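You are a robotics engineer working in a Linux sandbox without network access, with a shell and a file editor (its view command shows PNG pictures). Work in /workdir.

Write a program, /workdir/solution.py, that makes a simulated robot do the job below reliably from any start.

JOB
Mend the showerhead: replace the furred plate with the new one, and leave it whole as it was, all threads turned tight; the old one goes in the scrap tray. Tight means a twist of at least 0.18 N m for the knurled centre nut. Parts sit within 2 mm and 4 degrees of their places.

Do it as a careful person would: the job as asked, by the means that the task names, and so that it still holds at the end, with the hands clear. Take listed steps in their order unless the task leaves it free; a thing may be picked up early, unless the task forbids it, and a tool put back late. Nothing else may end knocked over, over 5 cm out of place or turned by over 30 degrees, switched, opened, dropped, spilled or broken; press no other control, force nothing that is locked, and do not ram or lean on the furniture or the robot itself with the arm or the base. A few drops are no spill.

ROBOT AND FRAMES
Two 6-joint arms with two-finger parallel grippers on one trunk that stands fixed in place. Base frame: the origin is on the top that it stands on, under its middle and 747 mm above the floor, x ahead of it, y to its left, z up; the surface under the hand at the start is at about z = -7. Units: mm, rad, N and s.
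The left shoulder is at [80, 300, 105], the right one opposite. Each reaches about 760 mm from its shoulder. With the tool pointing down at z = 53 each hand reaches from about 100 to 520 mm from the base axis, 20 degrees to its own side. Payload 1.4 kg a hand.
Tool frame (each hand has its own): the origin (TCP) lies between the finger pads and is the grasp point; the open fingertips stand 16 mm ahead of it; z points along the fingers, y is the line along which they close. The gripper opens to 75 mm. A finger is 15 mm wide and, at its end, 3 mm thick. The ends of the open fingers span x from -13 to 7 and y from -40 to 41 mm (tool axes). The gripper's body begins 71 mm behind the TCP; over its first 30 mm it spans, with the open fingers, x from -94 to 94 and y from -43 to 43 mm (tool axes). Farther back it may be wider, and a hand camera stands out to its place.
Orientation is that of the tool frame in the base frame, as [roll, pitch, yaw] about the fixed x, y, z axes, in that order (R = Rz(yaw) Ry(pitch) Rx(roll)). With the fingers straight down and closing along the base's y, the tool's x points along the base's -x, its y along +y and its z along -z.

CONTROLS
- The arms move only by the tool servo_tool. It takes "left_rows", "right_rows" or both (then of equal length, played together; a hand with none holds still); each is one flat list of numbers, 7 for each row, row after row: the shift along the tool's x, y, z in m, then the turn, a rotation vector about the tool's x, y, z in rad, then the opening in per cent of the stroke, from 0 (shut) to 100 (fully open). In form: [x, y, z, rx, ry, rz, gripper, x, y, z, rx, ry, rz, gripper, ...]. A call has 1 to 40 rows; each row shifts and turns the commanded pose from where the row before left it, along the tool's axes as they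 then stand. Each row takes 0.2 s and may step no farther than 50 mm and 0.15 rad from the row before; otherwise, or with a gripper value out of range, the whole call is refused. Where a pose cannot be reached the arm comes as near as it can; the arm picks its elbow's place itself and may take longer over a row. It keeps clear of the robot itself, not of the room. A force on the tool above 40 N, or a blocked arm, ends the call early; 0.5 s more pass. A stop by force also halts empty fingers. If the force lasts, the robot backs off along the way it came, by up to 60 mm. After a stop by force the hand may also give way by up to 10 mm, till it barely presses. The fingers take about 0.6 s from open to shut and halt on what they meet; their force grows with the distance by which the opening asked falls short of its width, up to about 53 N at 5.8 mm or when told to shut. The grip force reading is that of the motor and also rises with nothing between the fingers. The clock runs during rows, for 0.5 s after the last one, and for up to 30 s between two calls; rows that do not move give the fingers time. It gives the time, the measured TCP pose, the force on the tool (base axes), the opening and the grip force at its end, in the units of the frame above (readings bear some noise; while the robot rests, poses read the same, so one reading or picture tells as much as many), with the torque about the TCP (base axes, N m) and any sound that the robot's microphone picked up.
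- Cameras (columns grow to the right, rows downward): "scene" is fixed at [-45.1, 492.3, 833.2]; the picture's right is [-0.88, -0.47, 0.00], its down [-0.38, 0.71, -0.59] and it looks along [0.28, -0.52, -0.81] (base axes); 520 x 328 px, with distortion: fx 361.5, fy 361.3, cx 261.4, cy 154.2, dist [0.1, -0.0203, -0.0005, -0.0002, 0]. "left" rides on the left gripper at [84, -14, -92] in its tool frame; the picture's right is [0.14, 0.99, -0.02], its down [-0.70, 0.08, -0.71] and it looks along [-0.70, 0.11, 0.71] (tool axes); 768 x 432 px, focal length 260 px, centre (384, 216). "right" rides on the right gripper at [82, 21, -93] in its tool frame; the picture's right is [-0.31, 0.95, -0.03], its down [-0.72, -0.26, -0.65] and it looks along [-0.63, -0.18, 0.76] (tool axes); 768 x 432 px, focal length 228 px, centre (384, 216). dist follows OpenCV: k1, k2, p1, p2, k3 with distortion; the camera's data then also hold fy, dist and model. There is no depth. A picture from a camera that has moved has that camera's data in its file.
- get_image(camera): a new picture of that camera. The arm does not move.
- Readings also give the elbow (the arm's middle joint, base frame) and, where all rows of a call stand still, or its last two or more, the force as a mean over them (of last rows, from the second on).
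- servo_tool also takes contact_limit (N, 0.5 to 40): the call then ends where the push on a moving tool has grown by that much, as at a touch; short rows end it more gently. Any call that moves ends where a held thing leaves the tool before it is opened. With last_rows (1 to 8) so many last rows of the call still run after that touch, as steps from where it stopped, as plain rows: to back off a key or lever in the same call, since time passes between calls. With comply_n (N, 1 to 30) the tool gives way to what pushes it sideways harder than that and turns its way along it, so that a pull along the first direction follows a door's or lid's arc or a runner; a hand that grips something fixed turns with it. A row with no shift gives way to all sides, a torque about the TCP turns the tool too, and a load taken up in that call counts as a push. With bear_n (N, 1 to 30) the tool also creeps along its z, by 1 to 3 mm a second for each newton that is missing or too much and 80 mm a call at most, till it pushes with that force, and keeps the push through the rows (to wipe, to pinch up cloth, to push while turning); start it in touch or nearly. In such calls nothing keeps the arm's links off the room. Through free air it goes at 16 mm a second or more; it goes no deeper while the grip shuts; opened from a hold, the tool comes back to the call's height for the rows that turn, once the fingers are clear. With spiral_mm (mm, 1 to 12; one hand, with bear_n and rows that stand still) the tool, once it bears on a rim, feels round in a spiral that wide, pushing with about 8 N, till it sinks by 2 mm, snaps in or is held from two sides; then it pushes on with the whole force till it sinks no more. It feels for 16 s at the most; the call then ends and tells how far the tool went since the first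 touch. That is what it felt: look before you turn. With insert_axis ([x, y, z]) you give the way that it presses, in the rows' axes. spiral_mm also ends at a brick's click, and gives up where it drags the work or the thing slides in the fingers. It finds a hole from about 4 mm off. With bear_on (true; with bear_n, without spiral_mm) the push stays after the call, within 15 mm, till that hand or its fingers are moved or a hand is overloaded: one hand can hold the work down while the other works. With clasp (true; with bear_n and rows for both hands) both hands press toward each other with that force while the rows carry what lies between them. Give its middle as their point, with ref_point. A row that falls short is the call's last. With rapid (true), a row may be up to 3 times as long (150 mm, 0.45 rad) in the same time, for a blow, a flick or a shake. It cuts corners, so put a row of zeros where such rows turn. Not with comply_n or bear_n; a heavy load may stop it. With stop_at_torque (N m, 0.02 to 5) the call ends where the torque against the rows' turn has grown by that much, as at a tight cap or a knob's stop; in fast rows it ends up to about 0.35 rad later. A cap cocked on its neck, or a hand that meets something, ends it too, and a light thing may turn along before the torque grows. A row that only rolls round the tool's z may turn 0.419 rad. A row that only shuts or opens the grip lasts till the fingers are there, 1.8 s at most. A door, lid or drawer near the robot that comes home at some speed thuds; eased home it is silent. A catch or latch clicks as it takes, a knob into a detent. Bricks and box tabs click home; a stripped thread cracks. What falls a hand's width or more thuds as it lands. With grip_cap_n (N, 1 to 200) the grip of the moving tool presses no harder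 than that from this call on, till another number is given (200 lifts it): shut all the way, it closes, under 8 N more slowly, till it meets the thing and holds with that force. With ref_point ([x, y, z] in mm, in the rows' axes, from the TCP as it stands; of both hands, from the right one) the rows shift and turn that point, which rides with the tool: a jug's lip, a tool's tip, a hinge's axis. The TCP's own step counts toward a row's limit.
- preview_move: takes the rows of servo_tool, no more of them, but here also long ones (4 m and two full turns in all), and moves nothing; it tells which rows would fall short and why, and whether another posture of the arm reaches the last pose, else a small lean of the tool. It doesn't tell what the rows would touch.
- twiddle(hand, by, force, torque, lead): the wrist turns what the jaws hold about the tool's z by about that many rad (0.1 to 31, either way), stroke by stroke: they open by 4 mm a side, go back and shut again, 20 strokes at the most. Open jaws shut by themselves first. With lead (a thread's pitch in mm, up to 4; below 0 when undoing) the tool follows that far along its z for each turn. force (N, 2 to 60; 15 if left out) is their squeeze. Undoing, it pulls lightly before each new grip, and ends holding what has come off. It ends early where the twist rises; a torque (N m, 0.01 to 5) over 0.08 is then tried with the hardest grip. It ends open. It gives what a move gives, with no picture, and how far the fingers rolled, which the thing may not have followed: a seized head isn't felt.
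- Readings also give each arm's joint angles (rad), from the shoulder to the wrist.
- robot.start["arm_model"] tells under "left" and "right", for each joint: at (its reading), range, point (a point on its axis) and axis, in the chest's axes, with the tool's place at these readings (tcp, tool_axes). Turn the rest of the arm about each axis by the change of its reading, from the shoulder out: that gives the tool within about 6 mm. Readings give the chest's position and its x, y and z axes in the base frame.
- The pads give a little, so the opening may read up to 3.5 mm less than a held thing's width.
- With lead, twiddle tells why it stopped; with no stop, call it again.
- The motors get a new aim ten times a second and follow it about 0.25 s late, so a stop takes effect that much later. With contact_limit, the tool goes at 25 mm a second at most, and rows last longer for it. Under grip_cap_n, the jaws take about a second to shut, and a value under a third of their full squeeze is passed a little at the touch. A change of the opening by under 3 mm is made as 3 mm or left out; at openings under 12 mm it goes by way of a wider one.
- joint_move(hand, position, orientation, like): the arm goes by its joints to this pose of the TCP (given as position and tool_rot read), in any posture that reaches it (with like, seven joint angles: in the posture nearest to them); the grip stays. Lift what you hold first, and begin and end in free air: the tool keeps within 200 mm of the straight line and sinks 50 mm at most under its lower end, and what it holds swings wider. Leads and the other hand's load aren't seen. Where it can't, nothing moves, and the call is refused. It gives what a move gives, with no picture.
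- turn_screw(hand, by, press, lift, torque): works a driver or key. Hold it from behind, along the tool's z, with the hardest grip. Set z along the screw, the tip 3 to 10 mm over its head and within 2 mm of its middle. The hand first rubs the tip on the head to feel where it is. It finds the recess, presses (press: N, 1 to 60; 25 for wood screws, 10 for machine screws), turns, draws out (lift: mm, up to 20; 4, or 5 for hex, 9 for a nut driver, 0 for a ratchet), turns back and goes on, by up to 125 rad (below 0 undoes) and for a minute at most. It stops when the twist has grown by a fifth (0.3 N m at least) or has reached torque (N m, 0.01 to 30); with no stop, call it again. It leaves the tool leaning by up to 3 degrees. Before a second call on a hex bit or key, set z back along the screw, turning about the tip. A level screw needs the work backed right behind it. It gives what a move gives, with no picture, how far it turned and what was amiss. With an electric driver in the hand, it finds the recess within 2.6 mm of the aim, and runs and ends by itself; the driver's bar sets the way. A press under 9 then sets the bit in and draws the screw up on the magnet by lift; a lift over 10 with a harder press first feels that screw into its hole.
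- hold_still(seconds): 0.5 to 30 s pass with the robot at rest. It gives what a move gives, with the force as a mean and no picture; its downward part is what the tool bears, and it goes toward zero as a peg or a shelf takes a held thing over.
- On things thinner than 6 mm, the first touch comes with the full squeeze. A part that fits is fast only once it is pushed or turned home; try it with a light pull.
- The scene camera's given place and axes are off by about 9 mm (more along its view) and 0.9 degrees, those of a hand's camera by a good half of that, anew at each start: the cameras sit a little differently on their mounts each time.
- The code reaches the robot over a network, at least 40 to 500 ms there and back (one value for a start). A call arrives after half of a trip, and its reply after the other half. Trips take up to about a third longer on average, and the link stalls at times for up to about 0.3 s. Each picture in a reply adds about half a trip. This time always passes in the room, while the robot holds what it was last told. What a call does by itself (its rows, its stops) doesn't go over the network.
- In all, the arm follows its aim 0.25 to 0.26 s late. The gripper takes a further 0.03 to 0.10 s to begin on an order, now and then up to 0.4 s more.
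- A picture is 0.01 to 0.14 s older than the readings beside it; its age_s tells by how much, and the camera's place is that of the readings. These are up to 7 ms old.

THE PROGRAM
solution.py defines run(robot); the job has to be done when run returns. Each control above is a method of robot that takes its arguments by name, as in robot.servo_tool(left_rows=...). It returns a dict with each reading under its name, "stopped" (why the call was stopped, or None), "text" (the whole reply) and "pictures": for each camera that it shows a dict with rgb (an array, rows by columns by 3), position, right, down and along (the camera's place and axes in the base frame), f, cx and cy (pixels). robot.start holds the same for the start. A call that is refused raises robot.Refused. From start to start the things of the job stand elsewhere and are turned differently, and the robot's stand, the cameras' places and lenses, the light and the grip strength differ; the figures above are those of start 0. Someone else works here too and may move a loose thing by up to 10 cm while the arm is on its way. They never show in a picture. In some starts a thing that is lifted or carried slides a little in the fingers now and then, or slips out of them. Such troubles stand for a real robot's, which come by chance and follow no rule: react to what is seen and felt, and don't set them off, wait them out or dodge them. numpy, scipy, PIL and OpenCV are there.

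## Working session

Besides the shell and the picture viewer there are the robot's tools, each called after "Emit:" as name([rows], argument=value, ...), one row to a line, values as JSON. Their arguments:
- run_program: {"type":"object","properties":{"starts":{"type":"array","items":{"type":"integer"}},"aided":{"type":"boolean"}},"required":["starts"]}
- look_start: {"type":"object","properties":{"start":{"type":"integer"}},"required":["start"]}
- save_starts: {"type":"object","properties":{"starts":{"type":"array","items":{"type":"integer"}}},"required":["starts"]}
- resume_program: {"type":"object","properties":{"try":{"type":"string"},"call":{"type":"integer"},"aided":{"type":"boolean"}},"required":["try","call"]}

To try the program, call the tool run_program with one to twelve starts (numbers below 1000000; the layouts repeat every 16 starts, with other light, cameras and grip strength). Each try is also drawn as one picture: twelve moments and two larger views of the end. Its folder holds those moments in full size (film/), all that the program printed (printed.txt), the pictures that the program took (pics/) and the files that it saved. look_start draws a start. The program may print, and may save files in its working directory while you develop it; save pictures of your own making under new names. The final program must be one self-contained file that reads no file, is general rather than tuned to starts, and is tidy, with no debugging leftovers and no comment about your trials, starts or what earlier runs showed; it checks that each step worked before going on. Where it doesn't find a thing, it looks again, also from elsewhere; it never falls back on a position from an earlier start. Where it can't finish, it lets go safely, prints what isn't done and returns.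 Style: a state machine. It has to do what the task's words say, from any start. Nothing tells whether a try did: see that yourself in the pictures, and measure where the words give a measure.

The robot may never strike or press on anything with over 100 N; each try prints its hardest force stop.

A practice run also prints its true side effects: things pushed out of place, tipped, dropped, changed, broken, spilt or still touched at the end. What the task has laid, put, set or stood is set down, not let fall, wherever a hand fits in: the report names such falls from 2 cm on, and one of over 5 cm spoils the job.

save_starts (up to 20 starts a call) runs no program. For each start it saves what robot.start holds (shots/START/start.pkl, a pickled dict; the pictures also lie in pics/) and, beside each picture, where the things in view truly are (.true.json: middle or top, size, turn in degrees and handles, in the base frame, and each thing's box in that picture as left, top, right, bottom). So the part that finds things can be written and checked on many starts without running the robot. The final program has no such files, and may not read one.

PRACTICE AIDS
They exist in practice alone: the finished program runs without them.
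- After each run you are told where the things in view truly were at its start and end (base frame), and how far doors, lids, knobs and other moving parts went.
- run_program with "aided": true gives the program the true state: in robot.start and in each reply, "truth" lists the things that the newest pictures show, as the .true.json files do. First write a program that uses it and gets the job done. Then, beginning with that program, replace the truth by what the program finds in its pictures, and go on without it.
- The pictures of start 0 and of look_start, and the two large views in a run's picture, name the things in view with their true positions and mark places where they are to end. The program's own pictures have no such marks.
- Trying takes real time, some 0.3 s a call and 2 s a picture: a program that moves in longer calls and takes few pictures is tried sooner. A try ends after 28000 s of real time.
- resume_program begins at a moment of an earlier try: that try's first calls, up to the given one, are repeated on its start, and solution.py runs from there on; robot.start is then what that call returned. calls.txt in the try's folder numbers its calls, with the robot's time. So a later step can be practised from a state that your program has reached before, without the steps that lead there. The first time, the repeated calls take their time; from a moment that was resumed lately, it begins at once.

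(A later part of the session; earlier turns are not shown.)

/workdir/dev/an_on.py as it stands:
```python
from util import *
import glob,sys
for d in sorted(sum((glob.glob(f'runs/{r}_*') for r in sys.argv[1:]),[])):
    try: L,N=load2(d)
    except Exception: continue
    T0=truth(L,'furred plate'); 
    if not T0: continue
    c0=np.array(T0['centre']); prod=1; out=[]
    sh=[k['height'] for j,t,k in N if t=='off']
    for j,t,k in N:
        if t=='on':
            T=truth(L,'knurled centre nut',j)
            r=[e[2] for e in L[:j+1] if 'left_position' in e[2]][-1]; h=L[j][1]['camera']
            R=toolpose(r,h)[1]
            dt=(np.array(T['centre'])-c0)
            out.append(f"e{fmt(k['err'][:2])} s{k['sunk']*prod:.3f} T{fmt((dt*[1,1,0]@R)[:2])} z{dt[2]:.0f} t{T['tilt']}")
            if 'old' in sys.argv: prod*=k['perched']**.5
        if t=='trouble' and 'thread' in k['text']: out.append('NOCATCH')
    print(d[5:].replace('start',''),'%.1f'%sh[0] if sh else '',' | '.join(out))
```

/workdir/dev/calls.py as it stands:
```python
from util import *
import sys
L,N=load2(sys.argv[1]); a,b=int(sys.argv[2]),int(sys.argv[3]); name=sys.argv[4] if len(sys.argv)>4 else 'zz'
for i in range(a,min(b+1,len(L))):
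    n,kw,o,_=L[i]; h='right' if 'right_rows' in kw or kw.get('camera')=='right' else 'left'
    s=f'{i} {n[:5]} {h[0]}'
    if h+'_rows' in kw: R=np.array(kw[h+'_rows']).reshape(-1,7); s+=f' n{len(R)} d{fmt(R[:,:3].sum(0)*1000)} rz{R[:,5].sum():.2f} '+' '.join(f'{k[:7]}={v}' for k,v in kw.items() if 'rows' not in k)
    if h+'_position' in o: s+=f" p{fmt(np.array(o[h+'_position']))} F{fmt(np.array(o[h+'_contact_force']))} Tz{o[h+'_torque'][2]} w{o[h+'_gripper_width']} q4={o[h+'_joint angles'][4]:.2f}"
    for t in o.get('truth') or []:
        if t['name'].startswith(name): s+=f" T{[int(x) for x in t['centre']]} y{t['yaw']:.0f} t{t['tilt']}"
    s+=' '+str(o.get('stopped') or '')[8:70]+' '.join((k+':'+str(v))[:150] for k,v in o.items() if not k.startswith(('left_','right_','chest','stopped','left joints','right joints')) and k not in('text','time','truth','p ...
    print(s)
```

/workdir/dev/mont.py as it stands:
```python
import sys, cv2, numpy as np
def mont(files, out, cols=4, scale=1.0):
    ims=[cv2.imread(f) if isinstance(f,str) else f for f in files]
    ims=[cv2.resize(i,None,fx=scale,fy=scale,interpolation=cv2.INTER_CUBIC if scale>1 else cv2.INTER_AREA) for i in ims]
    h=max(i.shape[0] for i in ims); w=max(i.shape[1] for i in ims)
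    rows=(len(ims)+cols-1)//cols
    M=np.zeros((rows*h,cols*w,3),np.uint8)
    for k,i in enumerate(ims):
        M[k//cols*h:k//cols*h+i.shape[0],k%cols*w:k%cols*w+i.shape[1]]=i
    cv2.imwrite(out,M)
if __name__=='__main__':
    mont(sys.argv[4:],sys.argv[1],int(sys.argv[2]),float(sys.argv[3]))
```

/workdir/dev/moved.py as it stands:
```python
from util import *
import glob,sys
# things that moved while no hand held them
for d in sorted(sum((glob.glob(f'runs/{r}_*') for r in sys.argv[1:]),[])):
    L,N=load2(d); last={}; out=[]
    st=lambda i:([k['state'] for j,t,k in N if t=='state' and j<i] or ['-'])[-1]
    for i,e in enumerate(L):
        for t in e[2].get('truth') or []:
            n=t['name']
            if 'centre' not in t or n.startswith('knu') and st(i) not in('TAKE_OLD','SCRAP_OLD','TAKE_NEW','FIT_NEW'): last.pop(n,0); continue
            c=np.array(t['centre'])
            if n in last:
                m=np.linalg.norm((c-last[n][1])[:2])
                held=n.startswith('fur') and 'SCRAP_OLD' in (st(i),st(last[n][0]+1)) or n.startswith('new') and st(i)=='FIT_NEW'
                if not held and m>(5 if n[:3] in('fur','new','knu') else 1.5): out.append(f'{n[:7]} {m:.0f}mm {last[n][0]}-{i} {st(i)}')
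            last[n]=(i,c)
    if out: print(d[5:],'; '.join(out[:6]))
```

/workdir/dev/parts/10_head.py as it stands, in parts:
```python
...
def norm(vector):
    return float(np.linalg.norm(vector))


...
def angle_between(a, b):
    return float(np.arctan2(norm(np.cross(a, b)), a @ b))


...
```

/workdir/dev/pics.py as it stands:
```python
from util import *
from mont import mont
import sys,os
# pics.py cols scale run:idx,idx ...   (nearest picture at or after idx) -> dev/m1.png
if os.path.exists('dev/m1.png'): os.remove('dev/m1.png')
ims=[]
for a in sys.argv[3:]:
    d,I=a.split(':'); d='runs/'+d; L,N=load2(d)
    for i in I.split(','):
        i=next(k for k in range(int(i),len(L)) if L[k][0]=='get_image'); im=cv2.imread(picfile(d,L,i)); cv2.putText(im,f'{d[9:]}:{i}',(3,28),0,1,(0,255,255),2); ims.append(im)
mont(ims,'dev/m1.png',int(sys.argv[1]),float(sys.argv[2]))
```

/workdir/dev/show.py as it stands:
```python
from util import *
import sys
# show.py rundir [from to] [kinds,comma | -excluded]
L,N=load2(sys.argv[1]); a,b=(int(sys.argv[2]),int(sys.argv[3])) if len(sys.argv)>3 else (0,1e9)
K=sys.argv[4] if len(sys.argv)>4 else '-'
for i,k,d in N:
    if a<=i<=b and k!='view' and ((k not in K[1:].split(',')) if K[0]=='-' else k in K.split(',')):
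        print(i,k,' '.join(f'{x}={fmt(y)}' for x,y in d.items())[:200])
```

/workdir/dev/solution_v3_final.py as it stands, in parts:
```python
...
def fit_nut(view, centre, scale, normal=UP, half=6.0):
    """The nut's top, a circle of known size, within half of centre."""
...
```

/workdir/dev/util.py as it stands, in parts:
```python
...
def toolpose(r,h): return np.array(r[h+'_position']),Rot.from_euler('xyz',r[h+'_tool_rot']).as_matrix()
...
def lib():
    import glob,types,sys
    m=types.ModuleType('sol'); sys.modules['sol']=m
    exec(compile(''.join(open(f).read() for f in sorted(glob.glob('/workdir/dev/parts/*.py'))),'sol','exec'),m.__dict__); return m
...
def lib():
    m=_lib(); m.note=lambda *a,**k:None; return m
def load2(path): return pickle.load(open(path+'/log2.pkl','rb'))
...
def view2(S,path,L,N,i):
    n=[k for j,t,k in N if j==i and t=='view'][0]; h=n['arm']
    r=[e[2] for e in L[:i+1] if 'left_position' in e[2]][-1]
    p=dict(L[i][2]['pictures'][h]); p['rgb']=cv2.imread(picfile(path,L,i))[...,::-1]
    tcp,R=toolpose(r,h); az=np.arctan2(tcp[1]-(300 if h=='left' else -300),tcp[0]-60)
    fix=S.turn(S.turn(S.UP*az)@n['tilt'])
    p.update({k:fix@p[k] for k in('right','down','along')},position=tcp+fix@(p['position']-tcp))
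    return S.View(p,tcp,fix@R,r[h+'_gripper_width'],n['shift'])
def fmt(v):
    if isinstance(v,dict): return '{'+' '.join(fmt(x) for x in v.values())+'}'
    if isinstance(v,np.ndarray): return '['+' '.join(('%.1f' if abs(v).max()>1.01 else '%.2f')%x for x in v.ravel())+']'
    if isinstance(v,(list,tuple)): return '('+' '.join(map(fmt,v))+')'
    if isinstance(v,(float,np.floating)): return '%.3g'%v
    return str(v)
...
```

```bash
cd /workdir
python dev/moved.py 040; python dev/an_on.py 040 | cut -c1-300; for s in 640003 640004 50001 50002 50005 50006 50007; do echo == $s; python dev/show.py runs/040_start$s 200 9999 trouble,approach,tag,lay | cut -c1-110; done
```

```text
040_start50001 new pla 33mm 282-283 TAKE_NEW; new pla 150mm 283-284 TAKE_NEW; new pla 5mm 285-286 TAKE_NEW
040_start50002 furred  6mm 224-225 TAKE_OLD; new pla 30mm 301-302 TAKE_NEW; new pla 195mm 302-303 TAKE_NEW; new pla 22mm 368-369 TAKE_NEW; new pla 20mm 415-416 TAKE_NEW; new pla 87mm 417-418 TAKE_NEW
040_start50005 new pla 53mm 333-334 TAKE_NEW; new pla 5mm 334-335 TAKE_NEW; new pla 6mm 335-336 TAKE_NEW; new pla 9mm 336-337 TAKE_NEW
040_start50006 new pla 28mm 296-297 TAKE_NEW; new pla 183mm 297-298 TAKE_NEW; new pla 23mm 357-358 TAKE_NEW; new pla 188mm 359-360 TAKE_NEW
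040_start640003 new pla 28mm 294-295 TAKE_NEW; new pla 166mm 295-296 TAKE_NEW; new pla 23mm 409-410 TAKE_NEW; new pla 156mm 411-412 TAKE_NEW; leaflet 2mm 413-414 TAKE_NEW; leaflet 2mm 415-416 TAKE_NEW
040_start640004 furred  5mm 242-243 TAKE_OLD; new pla 31mm 285-286 TAKE_NEW; new pla 76mm 286-287 TAKE_NEW; new pla 53mm 361-362 TAKE_NEW; new pla 25mm 362-363 TAKE_NEW
040_50001 35.8 e[0.25 0.36] s0.999 T[0.00 0.00] z25 t0
040_50002 36.0 e[-2.7 -2.1] s1.036 T[-0.1 -1.4] z26 t1 | e[-2.9 -1.4] s1.038 T[-0.74 -0.68] z26 t0 | e[0.20 -0.83] s0.998 T[0.00 0.00] z23 t0
040_50005 38.1 e[0.53 -0.98] s1.001 T[0.00 0.00] z25 t0
040_50006 37.2 e[0.10 -0.70] s1.001 T[0.00 0.00] z28 t0
040_50007 35.9 e[-0.12 -0.96] s1.004 T[0.00 0.00] z26 t0
040_50008 35.9 
040_640003 36.0 e[0.35 -0.02] s1.006 T[0.00 0.00] z24 t0
040_640004 36.7 e[-3.5 2.1] s1.069 T[-1.4 1.7] z30 t4 | e[-2.5 -1.8] s1.068 T[0.1 -2.2] z29 t4 | e[-0.66 -0.05] s1.002 T[0.00 0.00] z27 t0
== 640003
216 lay name=furred plate touched=True err=[-0.5 0.1 2.9]
220 approach heading=-0 lean=0
239 trouble text=the furred plate slipped out of the fingers
244 approach heading=-0 lean=0
275 lay name=furred plate touched=True err=[-0.37 -0.64 0.38]
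281 tag tag=own placement at=(145 345)
305 lay name=new plate touched=True err=[-0.5 -0.8 6.7]
324 approach heading=0.6 lean=0
350 trouble text=the new plate slipped out of the fingers
392 approach heading=0.6 lean=0.4
423 lay name=new plate touched=True err=[-1.7 0.2 2.7]
426 approach heading=0 lean=0
474 tag tag=own placement at=(128 285)
556 lay name=nut touched=True err=[13.7 22.3 96.2]
556 trouble text=the nut found no rest where it was to be laid
569 lay name=nut touched=True err=[-6.7 -0.3 9.2]
572 approach heading=0 lean=0
== 640004
223 lay name=nut touched=True err=[1.0 0.3 -2.3]
268 lay name=furred plate touched=True err=[-0.1 -0.2 6.0]
273 tag tag=own placement at=(145 345)
305 lay name=new plate touched=True err=[-6.0 -9.0 -16.0]
359 approach heading=0.6 lean=0.65
363 trouble text=the new plate does not lie as it was last seen
366 approach heading=0.6 lean=0
380 trouble text=the new plate slipped out of the fingers
385 approach heading=0.6 lean=0
425 tag tag=own placement at=(128 285)
512 lay name=nut touched=True err=[-1.0 0.7 29.5]
512 trouble text=the nut found no rest where it was to be laid
530 lay name=nut touched=True err=[-0.3 0.3 -12.9]
533 approach heading=0 lean=0
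== 50001
216 lay name=furred plate touched=True err=[0.1 -0.4 5.8]
220 approach heading=-0 lean=0
258 lay name=furred plate touched=True err=[-0.4 -0.0 2.1]
264 tag tag=own placement at=(145 345)
296 lay name=new plate touched=True err=[-4.9 -6.0 4.1]
315 approach heading=0.6 lean=0
362 tag tag=own placement at=(128 285)
446 lay name=nut touched=True err=[2.7 -0.4 34.3]
446 trouble text=the nut found no rest where it was to be laid
461 lay name=nut touched=True err=[-0.94 -0.57 0.29]
464 approach heading=0 lean=0
== 50002
208 lay name=nut touched=True err=[-0.0 0.2 2.0]
237 lay name=furred plate touched=True err=[0.3 0.3 3.0]
241 approach heading=-0 lean=0
276 lay name=furred plate touched=True err=[0.3 0.0 1.5]
282 tag tag=own placement at=(146 290)
315 lay name=new plate touched=True err=[-9.6 -4.1 0.3]
355 approach heading=0.6 lean=0.4
370 trouble text=the new plate slipped out of the fingers
398 approach heading=0.6 lean=0.4
429 lay name=new plate touched=True err=[-3.8 -0.1 0.6]
432 approach heading=0 lean=0
449 trouble text=the new plate slipped out of the fingers
452 approach heading=0 lean=0
474 trouble text=the new plate slipped out of the fingers
477 approach heading=0 lean=0
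515 tag tag=own placement at=(140 330)
544 lay name=nut touched=True err=[-2.8 -3.8 2.3]
584 approach heading=0.6 lean=0.4
606 lay name=nut touched=True err=[-0.3 -0.2 10.6]
609 approach heading=0 lean=0
== 50005
218 lay name=nut touched=True err=[0.9 -0.1 -1.9]
235 trouble text=the furred plate slipped out of the fingers
238 approach heading=0 lean=0
266 lay name=furred plate touched=True err=[-0.3 -1.0 3.4]
270 approach heading=-0 lean=0
289 trouble text=the furred plate slipped out of the fingers
292 approach heading=-0 lean=0
325 lay name=furred plate touched=True err=[0.1 0.1 -1.0]
331 tag tag=own placement at=(100 20)
335 trouble text=the new plate does not lie as it was last seen
338 approach heading=0.6 lean=0
378 tag tag=own placement at=(155 300)
407 lay name=nut touched=True err=[-3.9 -2.8 1.0]
440 approach heading=0.6 lean=0.4
468 lay name=nut touched=True err=[-0.5 0.1 3.8]
471 approach heading=0 lean=0
== 50006
225 lay name=furred plate touched=True err=[-0.1 -0.1 3.1]
229 approach heading=-0 lean=0
266 lay name=furred plate touched=True err=[-1.0 -0.2 -1.5]
274 tag tag=own placement at=(146 290)
309 lay name=new plate touched=True err=[-2.0 -0.8 -0.6]
342 approach heading=0.6 lean=0.4
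373 lay name=new plate touched=True err=[-1.4 0.0 -2.1]
376 approach heading=0 lean=0
420 tag tag=own placement at=(140 330)
424 trouble text=the nut is not where it was
435 approach heading=0 lean=0
459 trouble text=the fingers did not close on the nut
460 approach heading=0 lean=0
== 50007
224 lay name=furred plate touched=True err=[-0.02 -0.30 0.57]
228 approach heading=-0 lean=0
257 lay name=furred plate touched=True err=[0.5 -0.4 -1.3]
264 approach heading=0 lean=0
306 tag tag=own placement at=(155 300)
337 lay name=nut touched=True err=[-7.1 -3.0 0.6]
372 approach heading=1.2 lean=0.4
376 trouble text=the nut is not where it was
420 approach heading=1.2 lean=0.4
447 lay name=nut touched=True err=[-0.7 0.3 9.5]
450 approach heading=0 lean=0
```

```bash
cd /workdir && python dev/show.py runs/040_start640003 180 430 spot,see,load,lay | tail -22 | cut -c1-170; python dev/calls.py runs/040_start640003 409 424 leaf | cut -c1-170; echo; python dev/show.py runs/040_start50008 380 9999 trouble,approach,tag,lay,grip,see | cut -c1-150 | head -70
```

```text
234 see name=furred plate seen={furred plate [128.0 61.6 3.1] [-0.00 0.01 1.00] 0.667} near=[128.5 60.9 3.3]
247 see name=furred plate seen={furred plate [137.0 49.6 2.7] [0.00 0.00 1.00] 0.972} near=[130.2 70.1 -0.5]
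250 see name=furred plate seen={furred plate [138.3 50.8 3.0] [-0.00 0.00 1.00] 0.875} near=[137.0 49.6 2.7]
254 see name=furred plate seen={furred plate [136.8 51.1 2.4] [-0.00 0.00 1.00] 0.736} near=[138.3 50.8 3.0]
261 load load={furred plate [0.9 0.1 18.6] [-0.00 0.00 -1.00] 1} q=0.681
275 lay name=furred plate touched=True err=[-0.37 -0.64 0.38]
280 see name=furred plate seen={furred plate [283.1 -238.4 2.3] [0.01 0.02 1.00] 0.917} near=[283.5 -237.5 3.1]
285 see name=new plate seen={new plate [299.6 313.8 3.0] [-0.00 -0.02 1.00] 1} near=[297.6 304.1 -1.3]
289 see name=new plate seen={new plate [299.2 314.1 3.6] [-0.01 -0.02 1.00] 0.958} near=[299.6 313.8 3.0]
292 see name=new plate seen={new plate [298.8 313.9 3.7] [-0.01 -0.02 1.00] 0.861} near=[299.2 314.1 3.6]
297 load load={new plate [-7.2 0.8 20.0] [0.54 -0.02 -0.84] 1} q=0.75
305 lay name=new plate touched=True err=[-0.5 -0.8 6.7]
327 see name=new plate seen={new plate [149.5 343.9 1.0] [-0.01 -0.03 1.00] 0.681} near=[144.2 344.0 5.5]
334 see name=new plate seen={new plate [142.5 344.4 -0.5] [-0.00 -0.03 1.00] 0.944} near=[149.5 343.9 1.0]
341 see name=new plate seen={new plate [142.6 344.8 -0.4] [-0.00 -0.03 1.00] 0.875} near=[142.5 344.4 -0.5]
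396 see name=new plate seen={new plate [149.8 343.4 2.3] [0.01 -0.02 1.00] 1} near=[148.1 345.5 -3.0]
400 see name=new plate seen={new plate [149.4 343.5 3.0] [0.00 -0.02 1.00] 0.972} near=[149.8 343.4 2.3]
403 see name=new plate seen={new plate [149.2 343.2 3.4] [0.00 -0.03 1.00] 0.875} near=[149.4 343.5 3.0]
411 spot spot=[305.0 315.0 -7.3] room=115 heading=0
413 load load={new plate [-4.2 0.5 21.1] [0.39 -0.00 -0.92] 1} q=0.792
423 lay name=new plate touched=True err=[-1.7 0.2 2.7]
429 see name=new plate seen={new plate [302.6 321.3 -3.1] [-0.01 -0.01 1.00] 0.972} near=[303.2 315.3 1.4]
409 servo l n2 d[0.00 0.00 0.00] rz0.00 grip_ca=22.0 p[151.6 345.1 24.4] F[0.40 0.70 0.50] Tz-0.01 w25.3 q4=1.14 T[512, 188, 126] y-91 t0 
410 servo l n6 d[2.7 -0.2 -55.3] rz0.00  p[164.2 363.6 71.8] F[0.4 -2.1 -2.7] Tz0.05 w25.3 q4=1.35 T[512, 188, 126] y-91 t0 
411 previ l n5 d[-12.0 -166.6 63.0] rz0.98  T[512, 188, 126] y-91 t0 every row is in reach:
412 servo l n18 d[-100.0 -109.3 -3.1] rz0.92  p[308.7 314.8 44.7] F[-1.6 -1.0 1.6] Tz0.02 w25.3 q4=1.40 T[512, 188, 126] y-91 t0 
413 get_i l T[512, 188, 126] y-91 t0 
414 servo l n1 d[-2.6 0.1 4.2] rz0.00  p[309.0 315.0 41.8] F[2.6 0.7 1.7] Tz0.01 w25.3 q4=1.40 T[514, 188, 126] y-91 t0 the left forearm leant on something, up to 8 N:
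415 servo l n1 d[-1.9 0.0 3.5] rz-0.00  p[310.5 315.7 39.8] F[-0.8 -0.7 2.5] Tz0.03 w25.3 q4=1.39 T[515, 188, 126] y-92 t0 the left forearm leant on something, up to 6 N:
416 servo l n1 d[-1.0 -0.3 4.0] rz0.00  p[310.8 315.2 36.0] F[-0.2 0.5 1.6] Tz0.06 w25.3 q4=1.38 T[517, 188, 126] y-92 t0 the left forearm leant on something, up to 10 N:
417 servo l n1 d[-0.9 -0.0 4.0] rz-0.00  p[308.7 315.3 30.4] F[-5.2 -1.4 0.6] Tz0.06 w25.3 q4=1.36 T[518, 188, 126] y-92 t0 the left forearm leant on something, up to 5 N
418 servo l n1 d[-2.0 -0.2 3.5] rz-0.00  p[309.7 315.1 26.6] F[-2.0 0.3 2.7] Tz-0.02 w25.3 q4=1.35 T[521, 187, 126] y-93 t0 the left forearm leant on something, up to 5 N
419 servo l n1 d[-1.5 -0.0 3.7] rz0.00  p[309.0 315.0 23.3] F[-0.3 0.4 2.2] Tz-0.03 w25.3 q4=1.34 T[522, 187, 126] y-93 t0 
420 servo l n1 d[-1.9 0.0 3.5] rz0.00  p[308.8 315.0 23.0] F[1.0 0.1 5.4] Tz-0.05 w25.3 q4=1.34 T[522, 187, 126] y-93 t0 
421 servo l n1 d[-2.0 0.0 3.5] rz0.00  p[308.0 315.2 22.5] F[4.2 -0.9 6.7] Tz-0.15 w25.3 q4=1.34 T[522, 187, 126] y-93 t0 
422 servo l n1 d[-2.4 -0.1 3.3] rz0.00  p[308.0 314.8 22.1] F[3.1 -0.2 9.2] Tz-0.17 w25.3 q4=1.33 T[522, 187, 126] y-93 t0 
423 servo l n1 d[3.1 -0.3 -6.6] rz0.00  p[307.7 315.0 22.5] F[1.7 -0.5 4.7] Tz-0.07 w25.3 q4=1.34 T[522, 187, 126] y-93 t0 
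424 servo l n1 d[0.00 0.00 0.00] rz0.00  p[305.6 314.4 22.5] F[2.6 0.4 4.2] Tz-0.02 w35.2 q4=1.34 T[522, 187, 126] y-93 t0 

407 lay name=nut touched=True err=[-0.4 -0.3 1.7]
470 approach heading=1.2 lean=0.65
474 see name=nut seen={nut [132.1 288.5 13.6] [0.00 0.00 1.00] 0.595} near=[127.6 284.7 8.7]
477 see name=nut seen={nut [131.2 287.8 8.8] [0.00 0.00 1.00] 0.602} near=[132.1 288.5 13.6]
481 see name=nut seen=None near=[131.2 287.8 8.8]
481 trouble text=the nut is not where it was
494 see name=nut seen={nut [126.6 436.1 18.9] [0.95 -0.30 0.00] 0.542} near=[110.5 430.9 18.9]
495 trouble text=the left arm was stopped in row 2 (left hand): the arm was blocked (arm near the robot's body); the commanded pose is now the measure
498 see name=nut seen={nut [127.5 437.5 18.9] [0.95 -0.31 0.00] 0.515} near=[126.6 436.1 18.9]
499 trouble text=the left arm was stopped in row 2 (left hand): the arm was blocked (arm near the robot's body); the commanded pose is now the measure
502 see name=nut seen={nut [127.3 438.4 18.9] [0.94 -0.34 0.00] 0.513} near=[127.5 437.5 18.9]
509 see name=nut seen={nut [119.3 439.4 18.9] [0.97 -0.26 0.00] 0.557} near=[127.3 438.4 18.9]
509 trouble text=the nut does not lie as it was last seen
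512 see name=nut seen={nut [118.9 439.1 18.9] [0.97 -0.24 0.00] 0.56} near=[119.3 439.4 18.9]
519 see name=nut seen={nut [119.0 438.9 18.9] [0.97 -0.26 0.00] 0.564} near=[118.9 439.1 18.9]
526 see name=nut seen={nut [118.8 438.6 18.9] [0.97 -0.25 0.00] 0.557} near=[119.0 438.9 18.9]
533 grip name=nut width=0 force=22
534 trouble text=the fingers did not close on the nut
537 see name=nut seen={nut [117.7 440.3 18.9] [0.97 -0.22 0.00] 0.562} near=[118.8 438.6 18.9]
544 see name=nut seen={nut [116.8 441.7 18.9] [0.98 -0.22 0.00] 0.566} near=[117.7 440.3 18.9]
551 see name=nut seen={nut [116.8 441.7 18.9] [0.97 -0.22 0.00] 0.557} near=[116.8 441.7 18.9]
558 grip name=nut width=0.9 force=22
559 trouble text=the fingers did not close on the nut
562 see name=nut seen={nut [117.2 442.4 18.9] [0.98 -0.22 0.00] 0.566} near=[116.8 441.7 18.9]
569 see name=nut seen={nut [116.5 443.3 18.9] [0.97 -0.23 0.00] 0.562} near=[117.2 442.4 18.9]
576 see name=nut seen={nut [111.8 443.8 18.9] [0.98 -0.18 0.00] 0.586} near=[116.5 443.3 18.9]
583 grip name=nut width=0 force=22
584 trouble text=the fingers did not close on the nut
587 see name=nut seen={nut [112.9 447.3 18.9] [0.98 -0.22 0.00] 0.563} near=[111.8 443.8 18.9]
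594 see name=nut seen={nut [110.6 448.6 18.9] [0.98 -0.19 0.00] 0.558} near=[112.9 447.3 18.9]
601 see name=nut seen={nut [110.8 449.2 18.9] [0.98 -0.21 0.00] 0.566} near=[110.6 448.6 18.9]
608 grip name=nut width=0 force=22
609 trouble text=the fingers did not close on the nut
612 see name=nut seen={nut [110.9 450.8 18.9] [0.98 -0.20 0.00] 0.56} near=[110.8 449.2 18.9]
619 see name=nut seen={nut [111.1 452.3 18.9] [0.98 -0.21 0.00] 0.55} near=[110.9 450.8 18.9]
626 see name=nut seen={nut [122.3 459.8 18.9] [0.99 -0.17 0.00] 0.561} near=[111.1 452.3 18.9]
626 trouble text=the nut does not lie as it was last seen
629 see name=nut seen={nut [125.7 460.2 18.9] [0.98 -0.19 0.00] 0.568} near=[122.3 459.8 18.9]
636 see name=nut seen={nut [158.4 452.5 18.9] [0.34 0.94 0.00] 0.526} near=[125.7 460.2 18.9]
636 trouble text=the nut does not lie as it was last seen
639 see name=nut seen=None near=[158.4 452.5 18.9]
639 trouble text=the nut is not where it was
720 trouble text=the nut lies where the left hand cannot come down
801 trouble text=the nut lies where the left hand cannot come down
820 approach heading=0 lean=0
823 see name=nut seen={nut [132.8 293.1 10.2] [0.00 0.00 1.00] 0.802} near=[132.4 293.0 10.2]
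826 see name=nut seen=None near=[132.8 293.1 10.2]
826 trouble text=the nut is not where it was
907 trouble text=the nut lies where the left hand cannot come down
965 approach heading=1.2 lean=0.4
969 see name=nut seen=None near=[130.9 287.3 4.4]
969 trouble text=the nut is not where it was
```

```bash
cd /workdir && python dev/show.py runs/040_start50008 481 495 search | cut -c1-150; python dev/show.py runs/040_start50008 639 970 search | cut -c1-150; python dev/pics.py 3 0.62 040_start50008:474,477,481,494,526,826; python dev/show.py runs/040_start50006 419 475 see,search,grip,trouble | cut -c1-150
```

```text
491 search seen={nut [110.5 430.9 18.9] [0.92 -0.38 0.00] 0.525}
649 search seen=None
651 search seen=None
653 search seen=None
655 search seen=None
657 search seen={nut [131.0 293.1 9.1] [0.00 0.00 1.00] 0.773}
730 search seen=None
732 search seen=None
734 search seen=None
736 search seen=None
738 search seen={nut [131.5 292.9 9.5] [0.00 0.00 1.00] 0.726}
811 search seen=None
813 search seen=None
815 search seen=None
817 search seen=None
819 search seen={nut [132.4 293.0 10.2] [0.00 0.00 1.00] 0.742}
836 search seen=None
838 search seen=None
840 search seen=None
842 search seen=None
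844 search seen={nut [130.1 286.3 3.6] [0.00 0.00 1.00] 0.705}
917 search seen=None
919 search seen=None
921 search seen=None
923 search seen=None
925 search seen={nut [130.9 287.3 4.4] [0.00 0.00 1.00] 0.704}
424 see name=nut seen=None near=[250.6 364.5 6.2]
424 trouble text=the nut is not where it was
434 search seen={nut [243.2 366.0 6.4] [0.00 0.00 1.00] 0.734}
438 see name=nut seen={nut [247.8 365.7 6.2] [0.00 0.00 1.00] 0.889} near=[243.2 366.0 6.4]
443 see name=nut seen={nut [248.2 366.5 5.2] [0.00 0.00 1.00] 0.92} near=[247.8 365.7 6.2]
450 see name=nut seen={nut [247.9 365.6 5.1] [0.00 0.00 1.00] 0.905} near=[248.2 366.5 5.2]
458 grip name=nut width=0 force=22
459 trouble text=the fingers did not close on the nut
463 see name=nut seen={nut [239.9 364.0 5.0] [0.00 0.00 1.00] 0.993} near=[247.9 365.6 5.1]
470 see name=nut seen={nut [240.8 362.5 5.1] [0.00 0.00 1.00] 0.96} near=[239.9 364.0 5.0]
```

View /workdir/dev/m1.png

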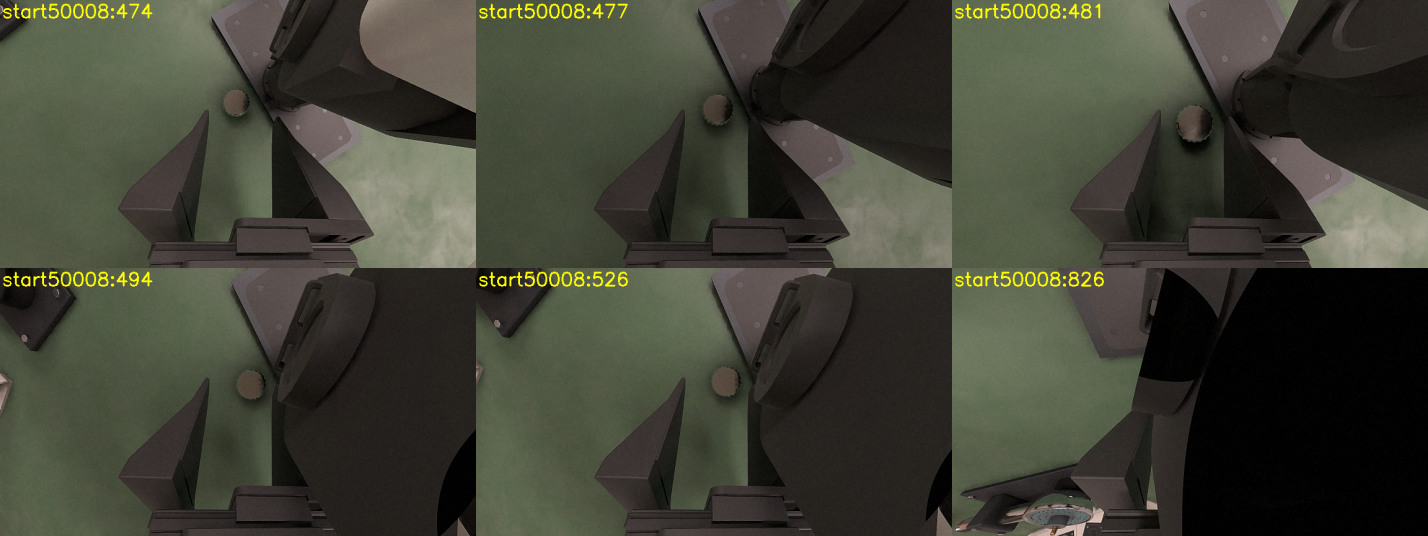

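```bash
cd /workdir && python dev/calls.py runs/040_start50008 470 497 | cut -c1-230; python dev/calls.py runs/040_start50006 419 460 knu | cut -c1-170 | awk 'NR<8 || NR>31'
```

```text
470 previ l n5 d[-14.8 31.8 47.0] rz-0.48  every row is in reach:
471 servo l n14 d[-50.1 18.3 -73.0] rz-0.46  p[132.8 290.2 69.5] F[0.4 -0.2 -1.9] Tz-0.05 w40.1 q4=1.38 left hand out of reach, approached as far as the arm can:row 2 (row 2: the arm would meet the robot's body; short by 14.0 mm a
472 servo l n1 d[0.00 0.00 0.00] rz0.00  p[132.7 290.2 69.6] F[0.20 -0.10 -1.00] Tz0.03 w56.1 q4=1.38 
473 servo l n5 d[-29.9 13.0 -7.2] rz-0.54  p[146.0 314.8 60.5] F[-1.4 -2.2 0.7] Tz-0.1 w56.1 q4=1.36 
474 get_i l 
475 servo l n2 d[-6.9 -1.1 23.0] rz-0.06  p[145.8 307.1 38.2] F[1.8 1.1 -0.4] Tz-0.08 w56.1 q4=1.25 
476 servo l n1 d[2.1 2.4 1.3] rz-0.00  p[142.4 305.5 38.2] F[2.0 0.8 -0.5] Tz0.03 w56.1 q4=1.25 
477 get_i l 
478 servo l n2 d[-3.5 1.3 27.7] rz0.02  p[132.8 293.6 15.3] F[-1.6 -0.7 1.9] Tz-0.01 w56.1 q4=1.12 
479 servo l n1 d[-0.8 -1.6 0.4] rz-0.00  p[132.0 292.5 14.1] F[-2.0 -0.8 1.4] Tz-0.02 w56.1 q4=1.12 
480 servo l n1 d[-1.0 -1.7 -1.4] rz0.00  p[134.4 292.8 14.1] F[-1.3 -0.1 0.5] Tz-0.01 w56.1 q4=1.12 
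481 get_i l 
482 servo l n1 d[0.00 0.00 0.00] rz0.00  p[134.4 292.8 14.1] F[-1.3 -1.6 0.6] Tz-0.01 w56.1 q4=1.12 
483 servo l n23 d[34.4 -338.7 3.0] rz0.38  p[138.1 295.1 35.5] F[2.3 0.6 -1.3] Tz0.0 w56.1 q4=1.20 left hand out of reach, approached as far as the arm can:row 2 (row 2: the arm would meet the robot's body; short by 12.0 mm and 0.
484 servo l n1 d[0.00 0.00 0.00] rz0.00  p[138.7 294.9 35.6] F[1.9 0.4 -0.1] Tz-0.08 w74.9 q4=1.20 
485 get_i l 
486 servo l n26 d[-152.6 -247.3 30.6] rz1.72  p[138.7 294.9 35.6] F[1.9 0.0 -0.5] Tz-0.02 w74.9 q4=1.20 left hand out of reach, approached as far as the arm can:row 1 (row 1: the arm would meet the robot's body; short by 15.0 mm a
487 servo l n1 d[0.00 0.00 0.00] rz0.00  p[138.7 294.9 35.6] F[2.1 -0.3 0.1] Tz-0.07 w74.9 q4=1.20 
488 get_i l 
489 servo l n22 d[-109.8 -41.2 -131.3] rz0.57  p[138.7 294.9 35.6] F[1.6 0.3 -0.2] Tz-0.05 w74.9 q4=1.20 left hand out of reach, approached as far as the arm can:row 1 (row 1: the arm would meet the robot's body; short by 15.0 mm 
490 servo l n2 d[0.00 0.00 0.00] rz0.00 grip_ca=22.0 p[138.6 294.8 35.5] F[1.00 0.90 -0.10] Tz-0.05 w0.0 q4=1.20 
491 get_i l 
492 servo l n28 d[-83.6 -70.9 -35.6] rz-1.34  p[138.4 295.6 45.5] F[2.5 0.4 -0.9] Tz-0.09 w0.0 q4=1.24 left hand out of reach, approached as far as the arm can:row 1 (row 1: the arm would meet the robot's body; short by 5.0 mm and
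493 servo l n1 d[0.00 0.00 0.00] rz0.00  p[138.3 295.5 46.2] F[2.4 1.3 -0.7] Tz0.03 w55.8 q4=1.24 
494 get_i l 
495 servo l n13 d[-115.8 -14.9 -41.6] rz-1.65  p[138.4 296.0 46.2] F[-0.60 0.70 -0.50] Tz0.01 w55.8 q4=1.24 in row 2 (left hand): the arm was blocked (arm near the robot'left hand out of reach, approached as far as the arm can:row
496 servo l n29 d[-88.1 -89.6 -24.5] rz-1.45  p[138.1 296.5 46.1] F[0.80 -0.10 0.20] Tz0.03 w55.8 q4=1.24 left hand out of reach, approached as far as the arm can:row 1 (row 1: the arm would meet the robot's body; short by 12.0 mm
497 servo l n1 d[0.00 0.00 0.00] rz0.00  p[138.1 296.5 46.1] F[0.90 -0.60 -1.00] Tz0.06 w55.8 q4=1.24 stops so far:1
419 servo l n1 d[0.00 0.00 0.00] rz0.00  p[236.6 51.6 111.8] F[-0.3 0.2 -1.7] Tz-0.01 w74.9 q4=1.30 T[250, 365, 0] y94 t0 
420 get_i l T[250, 365, 0] y94 t0 
421 servo l n13 d[-258.7 266.5 -82.2] rz-0.40  p[297.4 422.7 118.8] F[-1.3 -0.5 0.5] Tz-0.02 w74.9 q4=1.51 T[250, 365, 0] y94 t0 
422 servo l n1 d[0.00 0.00 0.00] rz0.00  p[296.6 424.2 118.5] F[-1.6 -2.4 -0.9] Tz0.01 w56.2 q4=1.51 T[250, 365, 0] y94 t0 
423 servo l n4 d[10.1 7.1 73.0] rz-0.08  p[271.0 395.2 56.5] F[0.5 0.4 1.2] Tz0.0 w56.2 q4=1.50 T[250, 365, 0] y94 t0 
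424 get_i l T[250, 365, 0] y94 t0 
425 servo l n1 d[0.00 0.00 0.00] rz0.00  p[271.0 395.3 56.5] F[-0.3 0.7 1.3] Tz0.0 w56.2 q4=1.50 T[250, 365, 0] y94 t0 
450 get_i l T[250, 365, 0] y94 t0 
451 servo l n1 d[-5.7 -0.7 1.7] rz0.00  p[243.5 364.9 7.5] F[-1.0 -1.3 1.0] Tz0.08 w55.9 q4=0.85 T[250, 365, 0] y94 t0 
452 servo l n1 d[-4.4 -0.8 1.5] rz0.00  p[243.8 364.7 7.5] F[2.0 0.4 4.0] Tz0.03 w55.9 q4=0.85 T[250, 365, 0] y94 t0 
453 servo l n1 d[-4.2 -0.5 1.5] rz0.00  p[243.8 364.9 7.4] F[0.6 0.0 4.0] Tz0.09 w55.9 q4=0.84 T[250, 365, 0] y94 t0 
454 servo l n1 d[-4.1 -0.7 1.4] rz0.00  p[244.1 364.5 7.3] F[-1.5 0.1 4.7] Tz0.09 w55.9 q4=0.84 T[250, 365, 0] y94 t0 
455 servo l n1 d[-3.9 -0.2 1.4] rz0.00  p[244.3 364.4 7.1] F[-0.7 -1.1 6.6] Tz0.08 w55.9 q4=0.84 T[250, 365, 0] y94 t0 
456 servo l n1 d[-3.8 -0.1 1.2] rz0.00  p[244.3 364.6 7.0] F[0.3 -0.6 7.7] Tz0.1 w55.9 q4=0.83 T[250, 365, 0] y94 t0 
457 servo l n1 d[0.1 0.0 -9.0] rz0.00  p[253.3 367.6 7.8] F[2.3 0.8 -0.6] Tz0.05 w55.9 q4=0.80 T[250, 365, 0] y94 t0 
458 servo l n2 d[0.00 0.00 0.00] rz0.00 grip_ca=22.0 p[264.5 370.1 8.0] F[0.00 -0.60 -0.90] Tz0.0 w0.0 q4=0.76 T[242, 361, 0] y94 t0 
459 servo l n1 d[0.00 0.00 0.00] rz0.00  p[266.0 368.4 8.7] F[0.40 -0.10 -0.30] Tz0.0 w55.5 q4=0.76 T[242, 361, 0] y94 t0 
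460 previ l n5 d[17.6 -21.9 9.1] rz-0.01  T[242, 361, 0] y94 t0 every row is in reach:
```

```bash
cd /workdir && cat > dev/t_lean.py <<'E'
from util import *
import glob,sys
S=lib()
for d in sorted(glob.glob('runs/%s_*'%sys.argv[1])):
    L,N=load2(d); s=[k['scale'] for j,t,k in N if t=='measure'][-1]; bloom=np.median([k['ratio'] for j,t,k in N if t=='nutheight'][:8])
    for j,t,k in N:
        if t=='see' and k['name']=='nut' and (not k['seen'] or k['seen']['normal'][2]):
            v=view2(S,d,L,N,j); n=S.fit_nut(v,k['near'],s*bloom,half=25)
            ray=k['near']-v.origin
            print(d[14:],j,'ang %.2f'%S.angle_between(ray,-S.UP), n and ('q %.2f'%n.quality, fmt(n.centre-k['near'])), 'MISS' if not k['seen'] else '')
E
python dev/t_lean.py 040 | awk '$4<0.55 || /MISS/'
```

```text
50001 366 ang 0.12 ('q 0.64', '[-0.8 -3.1 11.7]') 
50001 371 ang 0.19 ('q 0.64', '[-0.3 -1.0 -1.1]') 
50001 374 ang 0.24 ('q 0.66', '[0.34 -0.61 -0.82]') 
50001 467 ang 0.45 ('q 0.91', '[0.3 3.6 0.2]') 
50002 519 ang 0.11 ('q 0.67', '[-0.2 -6.7 7.2]') 
50002 526 ang 0.14 ('q 0.62', '[1.0 -0.2 3.5]') 
50002 529 ang 0.19 ('q 0.72', '[0.9 -1.6 -3.4]') 
50002 588 ang 0.14 ('q 0.73', '[0.4 -0.1 2.5]') 
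50002 591 ang 0.23 ('q 0.59', '[-0.3 0.3 -2.5]') 
50002 593 ang 0.34 ('q 0.61', '[0.14 -0.52 -0.40]') 
50002 612 ang 0.49 ('q 0.83', '[7.4 2.7 -8.5]') 
50005 382 ang 0.09 ('q 0.69', '[-6.5 -4.5 5.3]') 
50005 384 ang 0.08 ('q 0.68', '[1.8 -0.6 1.8]') 
50005 389 ang 0.12 ('q 0.73', '[0.0 -0.0 -1.5]') 
50005 444 ang 0.11 ('q 0.70', '[-1.7 2.3 1.5]') 
50005 446 ang 0.20 ('q 0.66', '[-0.1 0.1 -2.8]') 
50005 453 ang 0.31 ('q 0.66', '[0.9 -0.3 -1.1]') 
50005 474 ang 0.52 ('q 0.85', '[5.1 1.3 -3.6]') 
50006 424 ang 0.18 ('q 0.58', '[-5.7 -1.2 6.7]') MISS
50006 438 ang 0.43 ('q 0.89', '[4.7 -0.2 -0.4]') 
50006 463 ang 0.42 ('q 0.99', '[-7.9 -1.6 -0.3]') 
50006 470 ang 0.53 ('q 0.96', '[1.0 -1.4 -0.1]') 
50007 310 ang 0.14 ('q 0.72', '[-0.0 -0.4 7.6]') 
50007 314 ang 0.11 ('q 0.69', '[0.3 -0.8 -1.5]') 
50007 318 ang 0.16 ('q 0.68', '[-0.6 0.1 -2.9]') 
50007 376 ang 0.12 ('q 0.57', '[2.4 2.1 3.6]') MISS
50007 424 ang 0.12 ('q 0.68', '[-6.3 1.9 -7.4]') 
50007 426 ang 0.21 ('q 0.70', '[0.9 -1.1 5.3]') 
50007 431 ang 0.32 ('q 0.73', '[-0.4 -0.2 -1.1]') 
50007 453 ang 0.50 ('q 0.88', '[7.6 2.6 -9.4]') 
50008 327 ang 0.16 ('q 0.63', '[-0.7 -0.7 2.9]') 
50008 333 ang 0.14 ('q 0.64', '[0.6 0.1 4.1]') 
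50008 336 ang 0.15 ('q 0.64', '[-0.9 -0.8 -3.3]') 
50008 474 ang 0.21 ('q 0.59', '[4.5 3.8 4.9]') 
50008 477 ang 0.17 ('q 0.60', '[-0.8 -0.6 -4.7]') 
50008 481 ang 0.14 ('q 0.49', '[1.0 -0.9 4.6]') MISS
50008 639 ang 0.84 None MISS
50008 823 ang 0.12 ('q 0.80', '[0.36 0.16 0.06]') 
50008 826 ang 0.62 None MISS
50008 969 ang 0.10 ('q 0.48', '[0.4 0.3 6.9]') MISS
640003 478 ang 0.04 ('q 0.61', '[4.9 -1.4 7.1]') 
640003 480 ang 0.09 ('q 0.67', '[-2.1 0.2 -0.6]') 
640003 484 ang 0.17 ('q 0.69', '[0.8 -0.2 1.6]') 
640003 575 ang 0.51 ('q 0.87', '[-1.0 1.4 -8.9]') 
640004 429 ang 0.04 ('q 0.74', '[-2.4 0.8 2.9]') 
640004 433 ang 0.10 ('q 0.73', '[-2.2 -0.9 -0.2]') 
640004 438 ang 0.16 ('q 0.72', '[-1.4 -1.1 -0.7]') 
640004 536 ang 0.47 ('q 0.79', '[6.4 1.2 13.7]') 
```

```bash
cd /workdir && cat > dev/an_short.py <<'E'
from util import *
import glob,sys,re
for d in sorted(sum((glob.glob(f'runs/{r}_*') for r in sys.argv[1:]),[])):
    try: L,N=load2(d)
    except Exception: continue
    out=[]; last=L[0][2]; worst=0
    for i,(n,kw,o,_) in enumerate(L):
        if n=='servo_tool':
            h='left' if 'left_rows' in kw else 'right'; p,R=toolpose(last,h)
            for r in np.array(kw[h+'_rows']).reshape(-1,7): p=p+R@r[:3]*1000; R=R@Rot.from_rotvec(r[3:6]).as_matrix()
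            miss=np.linalg.norm(p-o[h+'_position']); worst=max(worst,miss)
            st=[k['state'] for j,t,k in N if t=='state' and j<i][-1]
            for k in o:
                if 'out of reach' in k or 'leant' in k or 'struck' in k: out.append(f'{i}:{st}:{k[5:22]}:{miss:.0f}')
        if 'left_position' in o: last=o
    print(d[5:],'worst %.0f'%worst,' '.join(out)[:200])
E
python dev/an_short.py 029 030 032 039 | awk '{ if (NF>3 || $3>24) print; else n++ } END {print n, "quiet"}'
```

```text
029_start3204 worst 116 35:SURVEY:hand out of reach:19 37:SURVEY:hand out of reach:116 61:SURVEY:hand out of reach:61 65:SURVEY:hand out of reach:41
029_start3207 worst 26 480:CHECK:hand out of reach:0
029_start3210 worst 223 
029_start3212 worst 156 
029_start3213 worst 31 
030_start3204 worst 142 35:SURVEY:hand out of reach:11 37:SURVEY:hand out of reach:133 61:SURVEY:hand out of reach:61 65:SURVEY:hand out of reach:58 67:SURVEY:hand out of reach:32 69:SURVEY:hand out of reach:72 71:SURVEY:han
030_start4804 worst 109 40:SURVEY:hand out of reach:28 42:SURVEY:hand out of reach:109
030_start4805 worst 305 
030_start4807 worst 227 
032_start30002 worst 169 
032_start30003 worst 221 393:TAKE_NUT:hand out of reach:1
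032_start30011 worst 255 
032_start30015 worst 278 
039_start640004 worst 78 40:SURVEY:hand out of reach:18 44:SURVEY:hand out of reach:78
24 quiet
```

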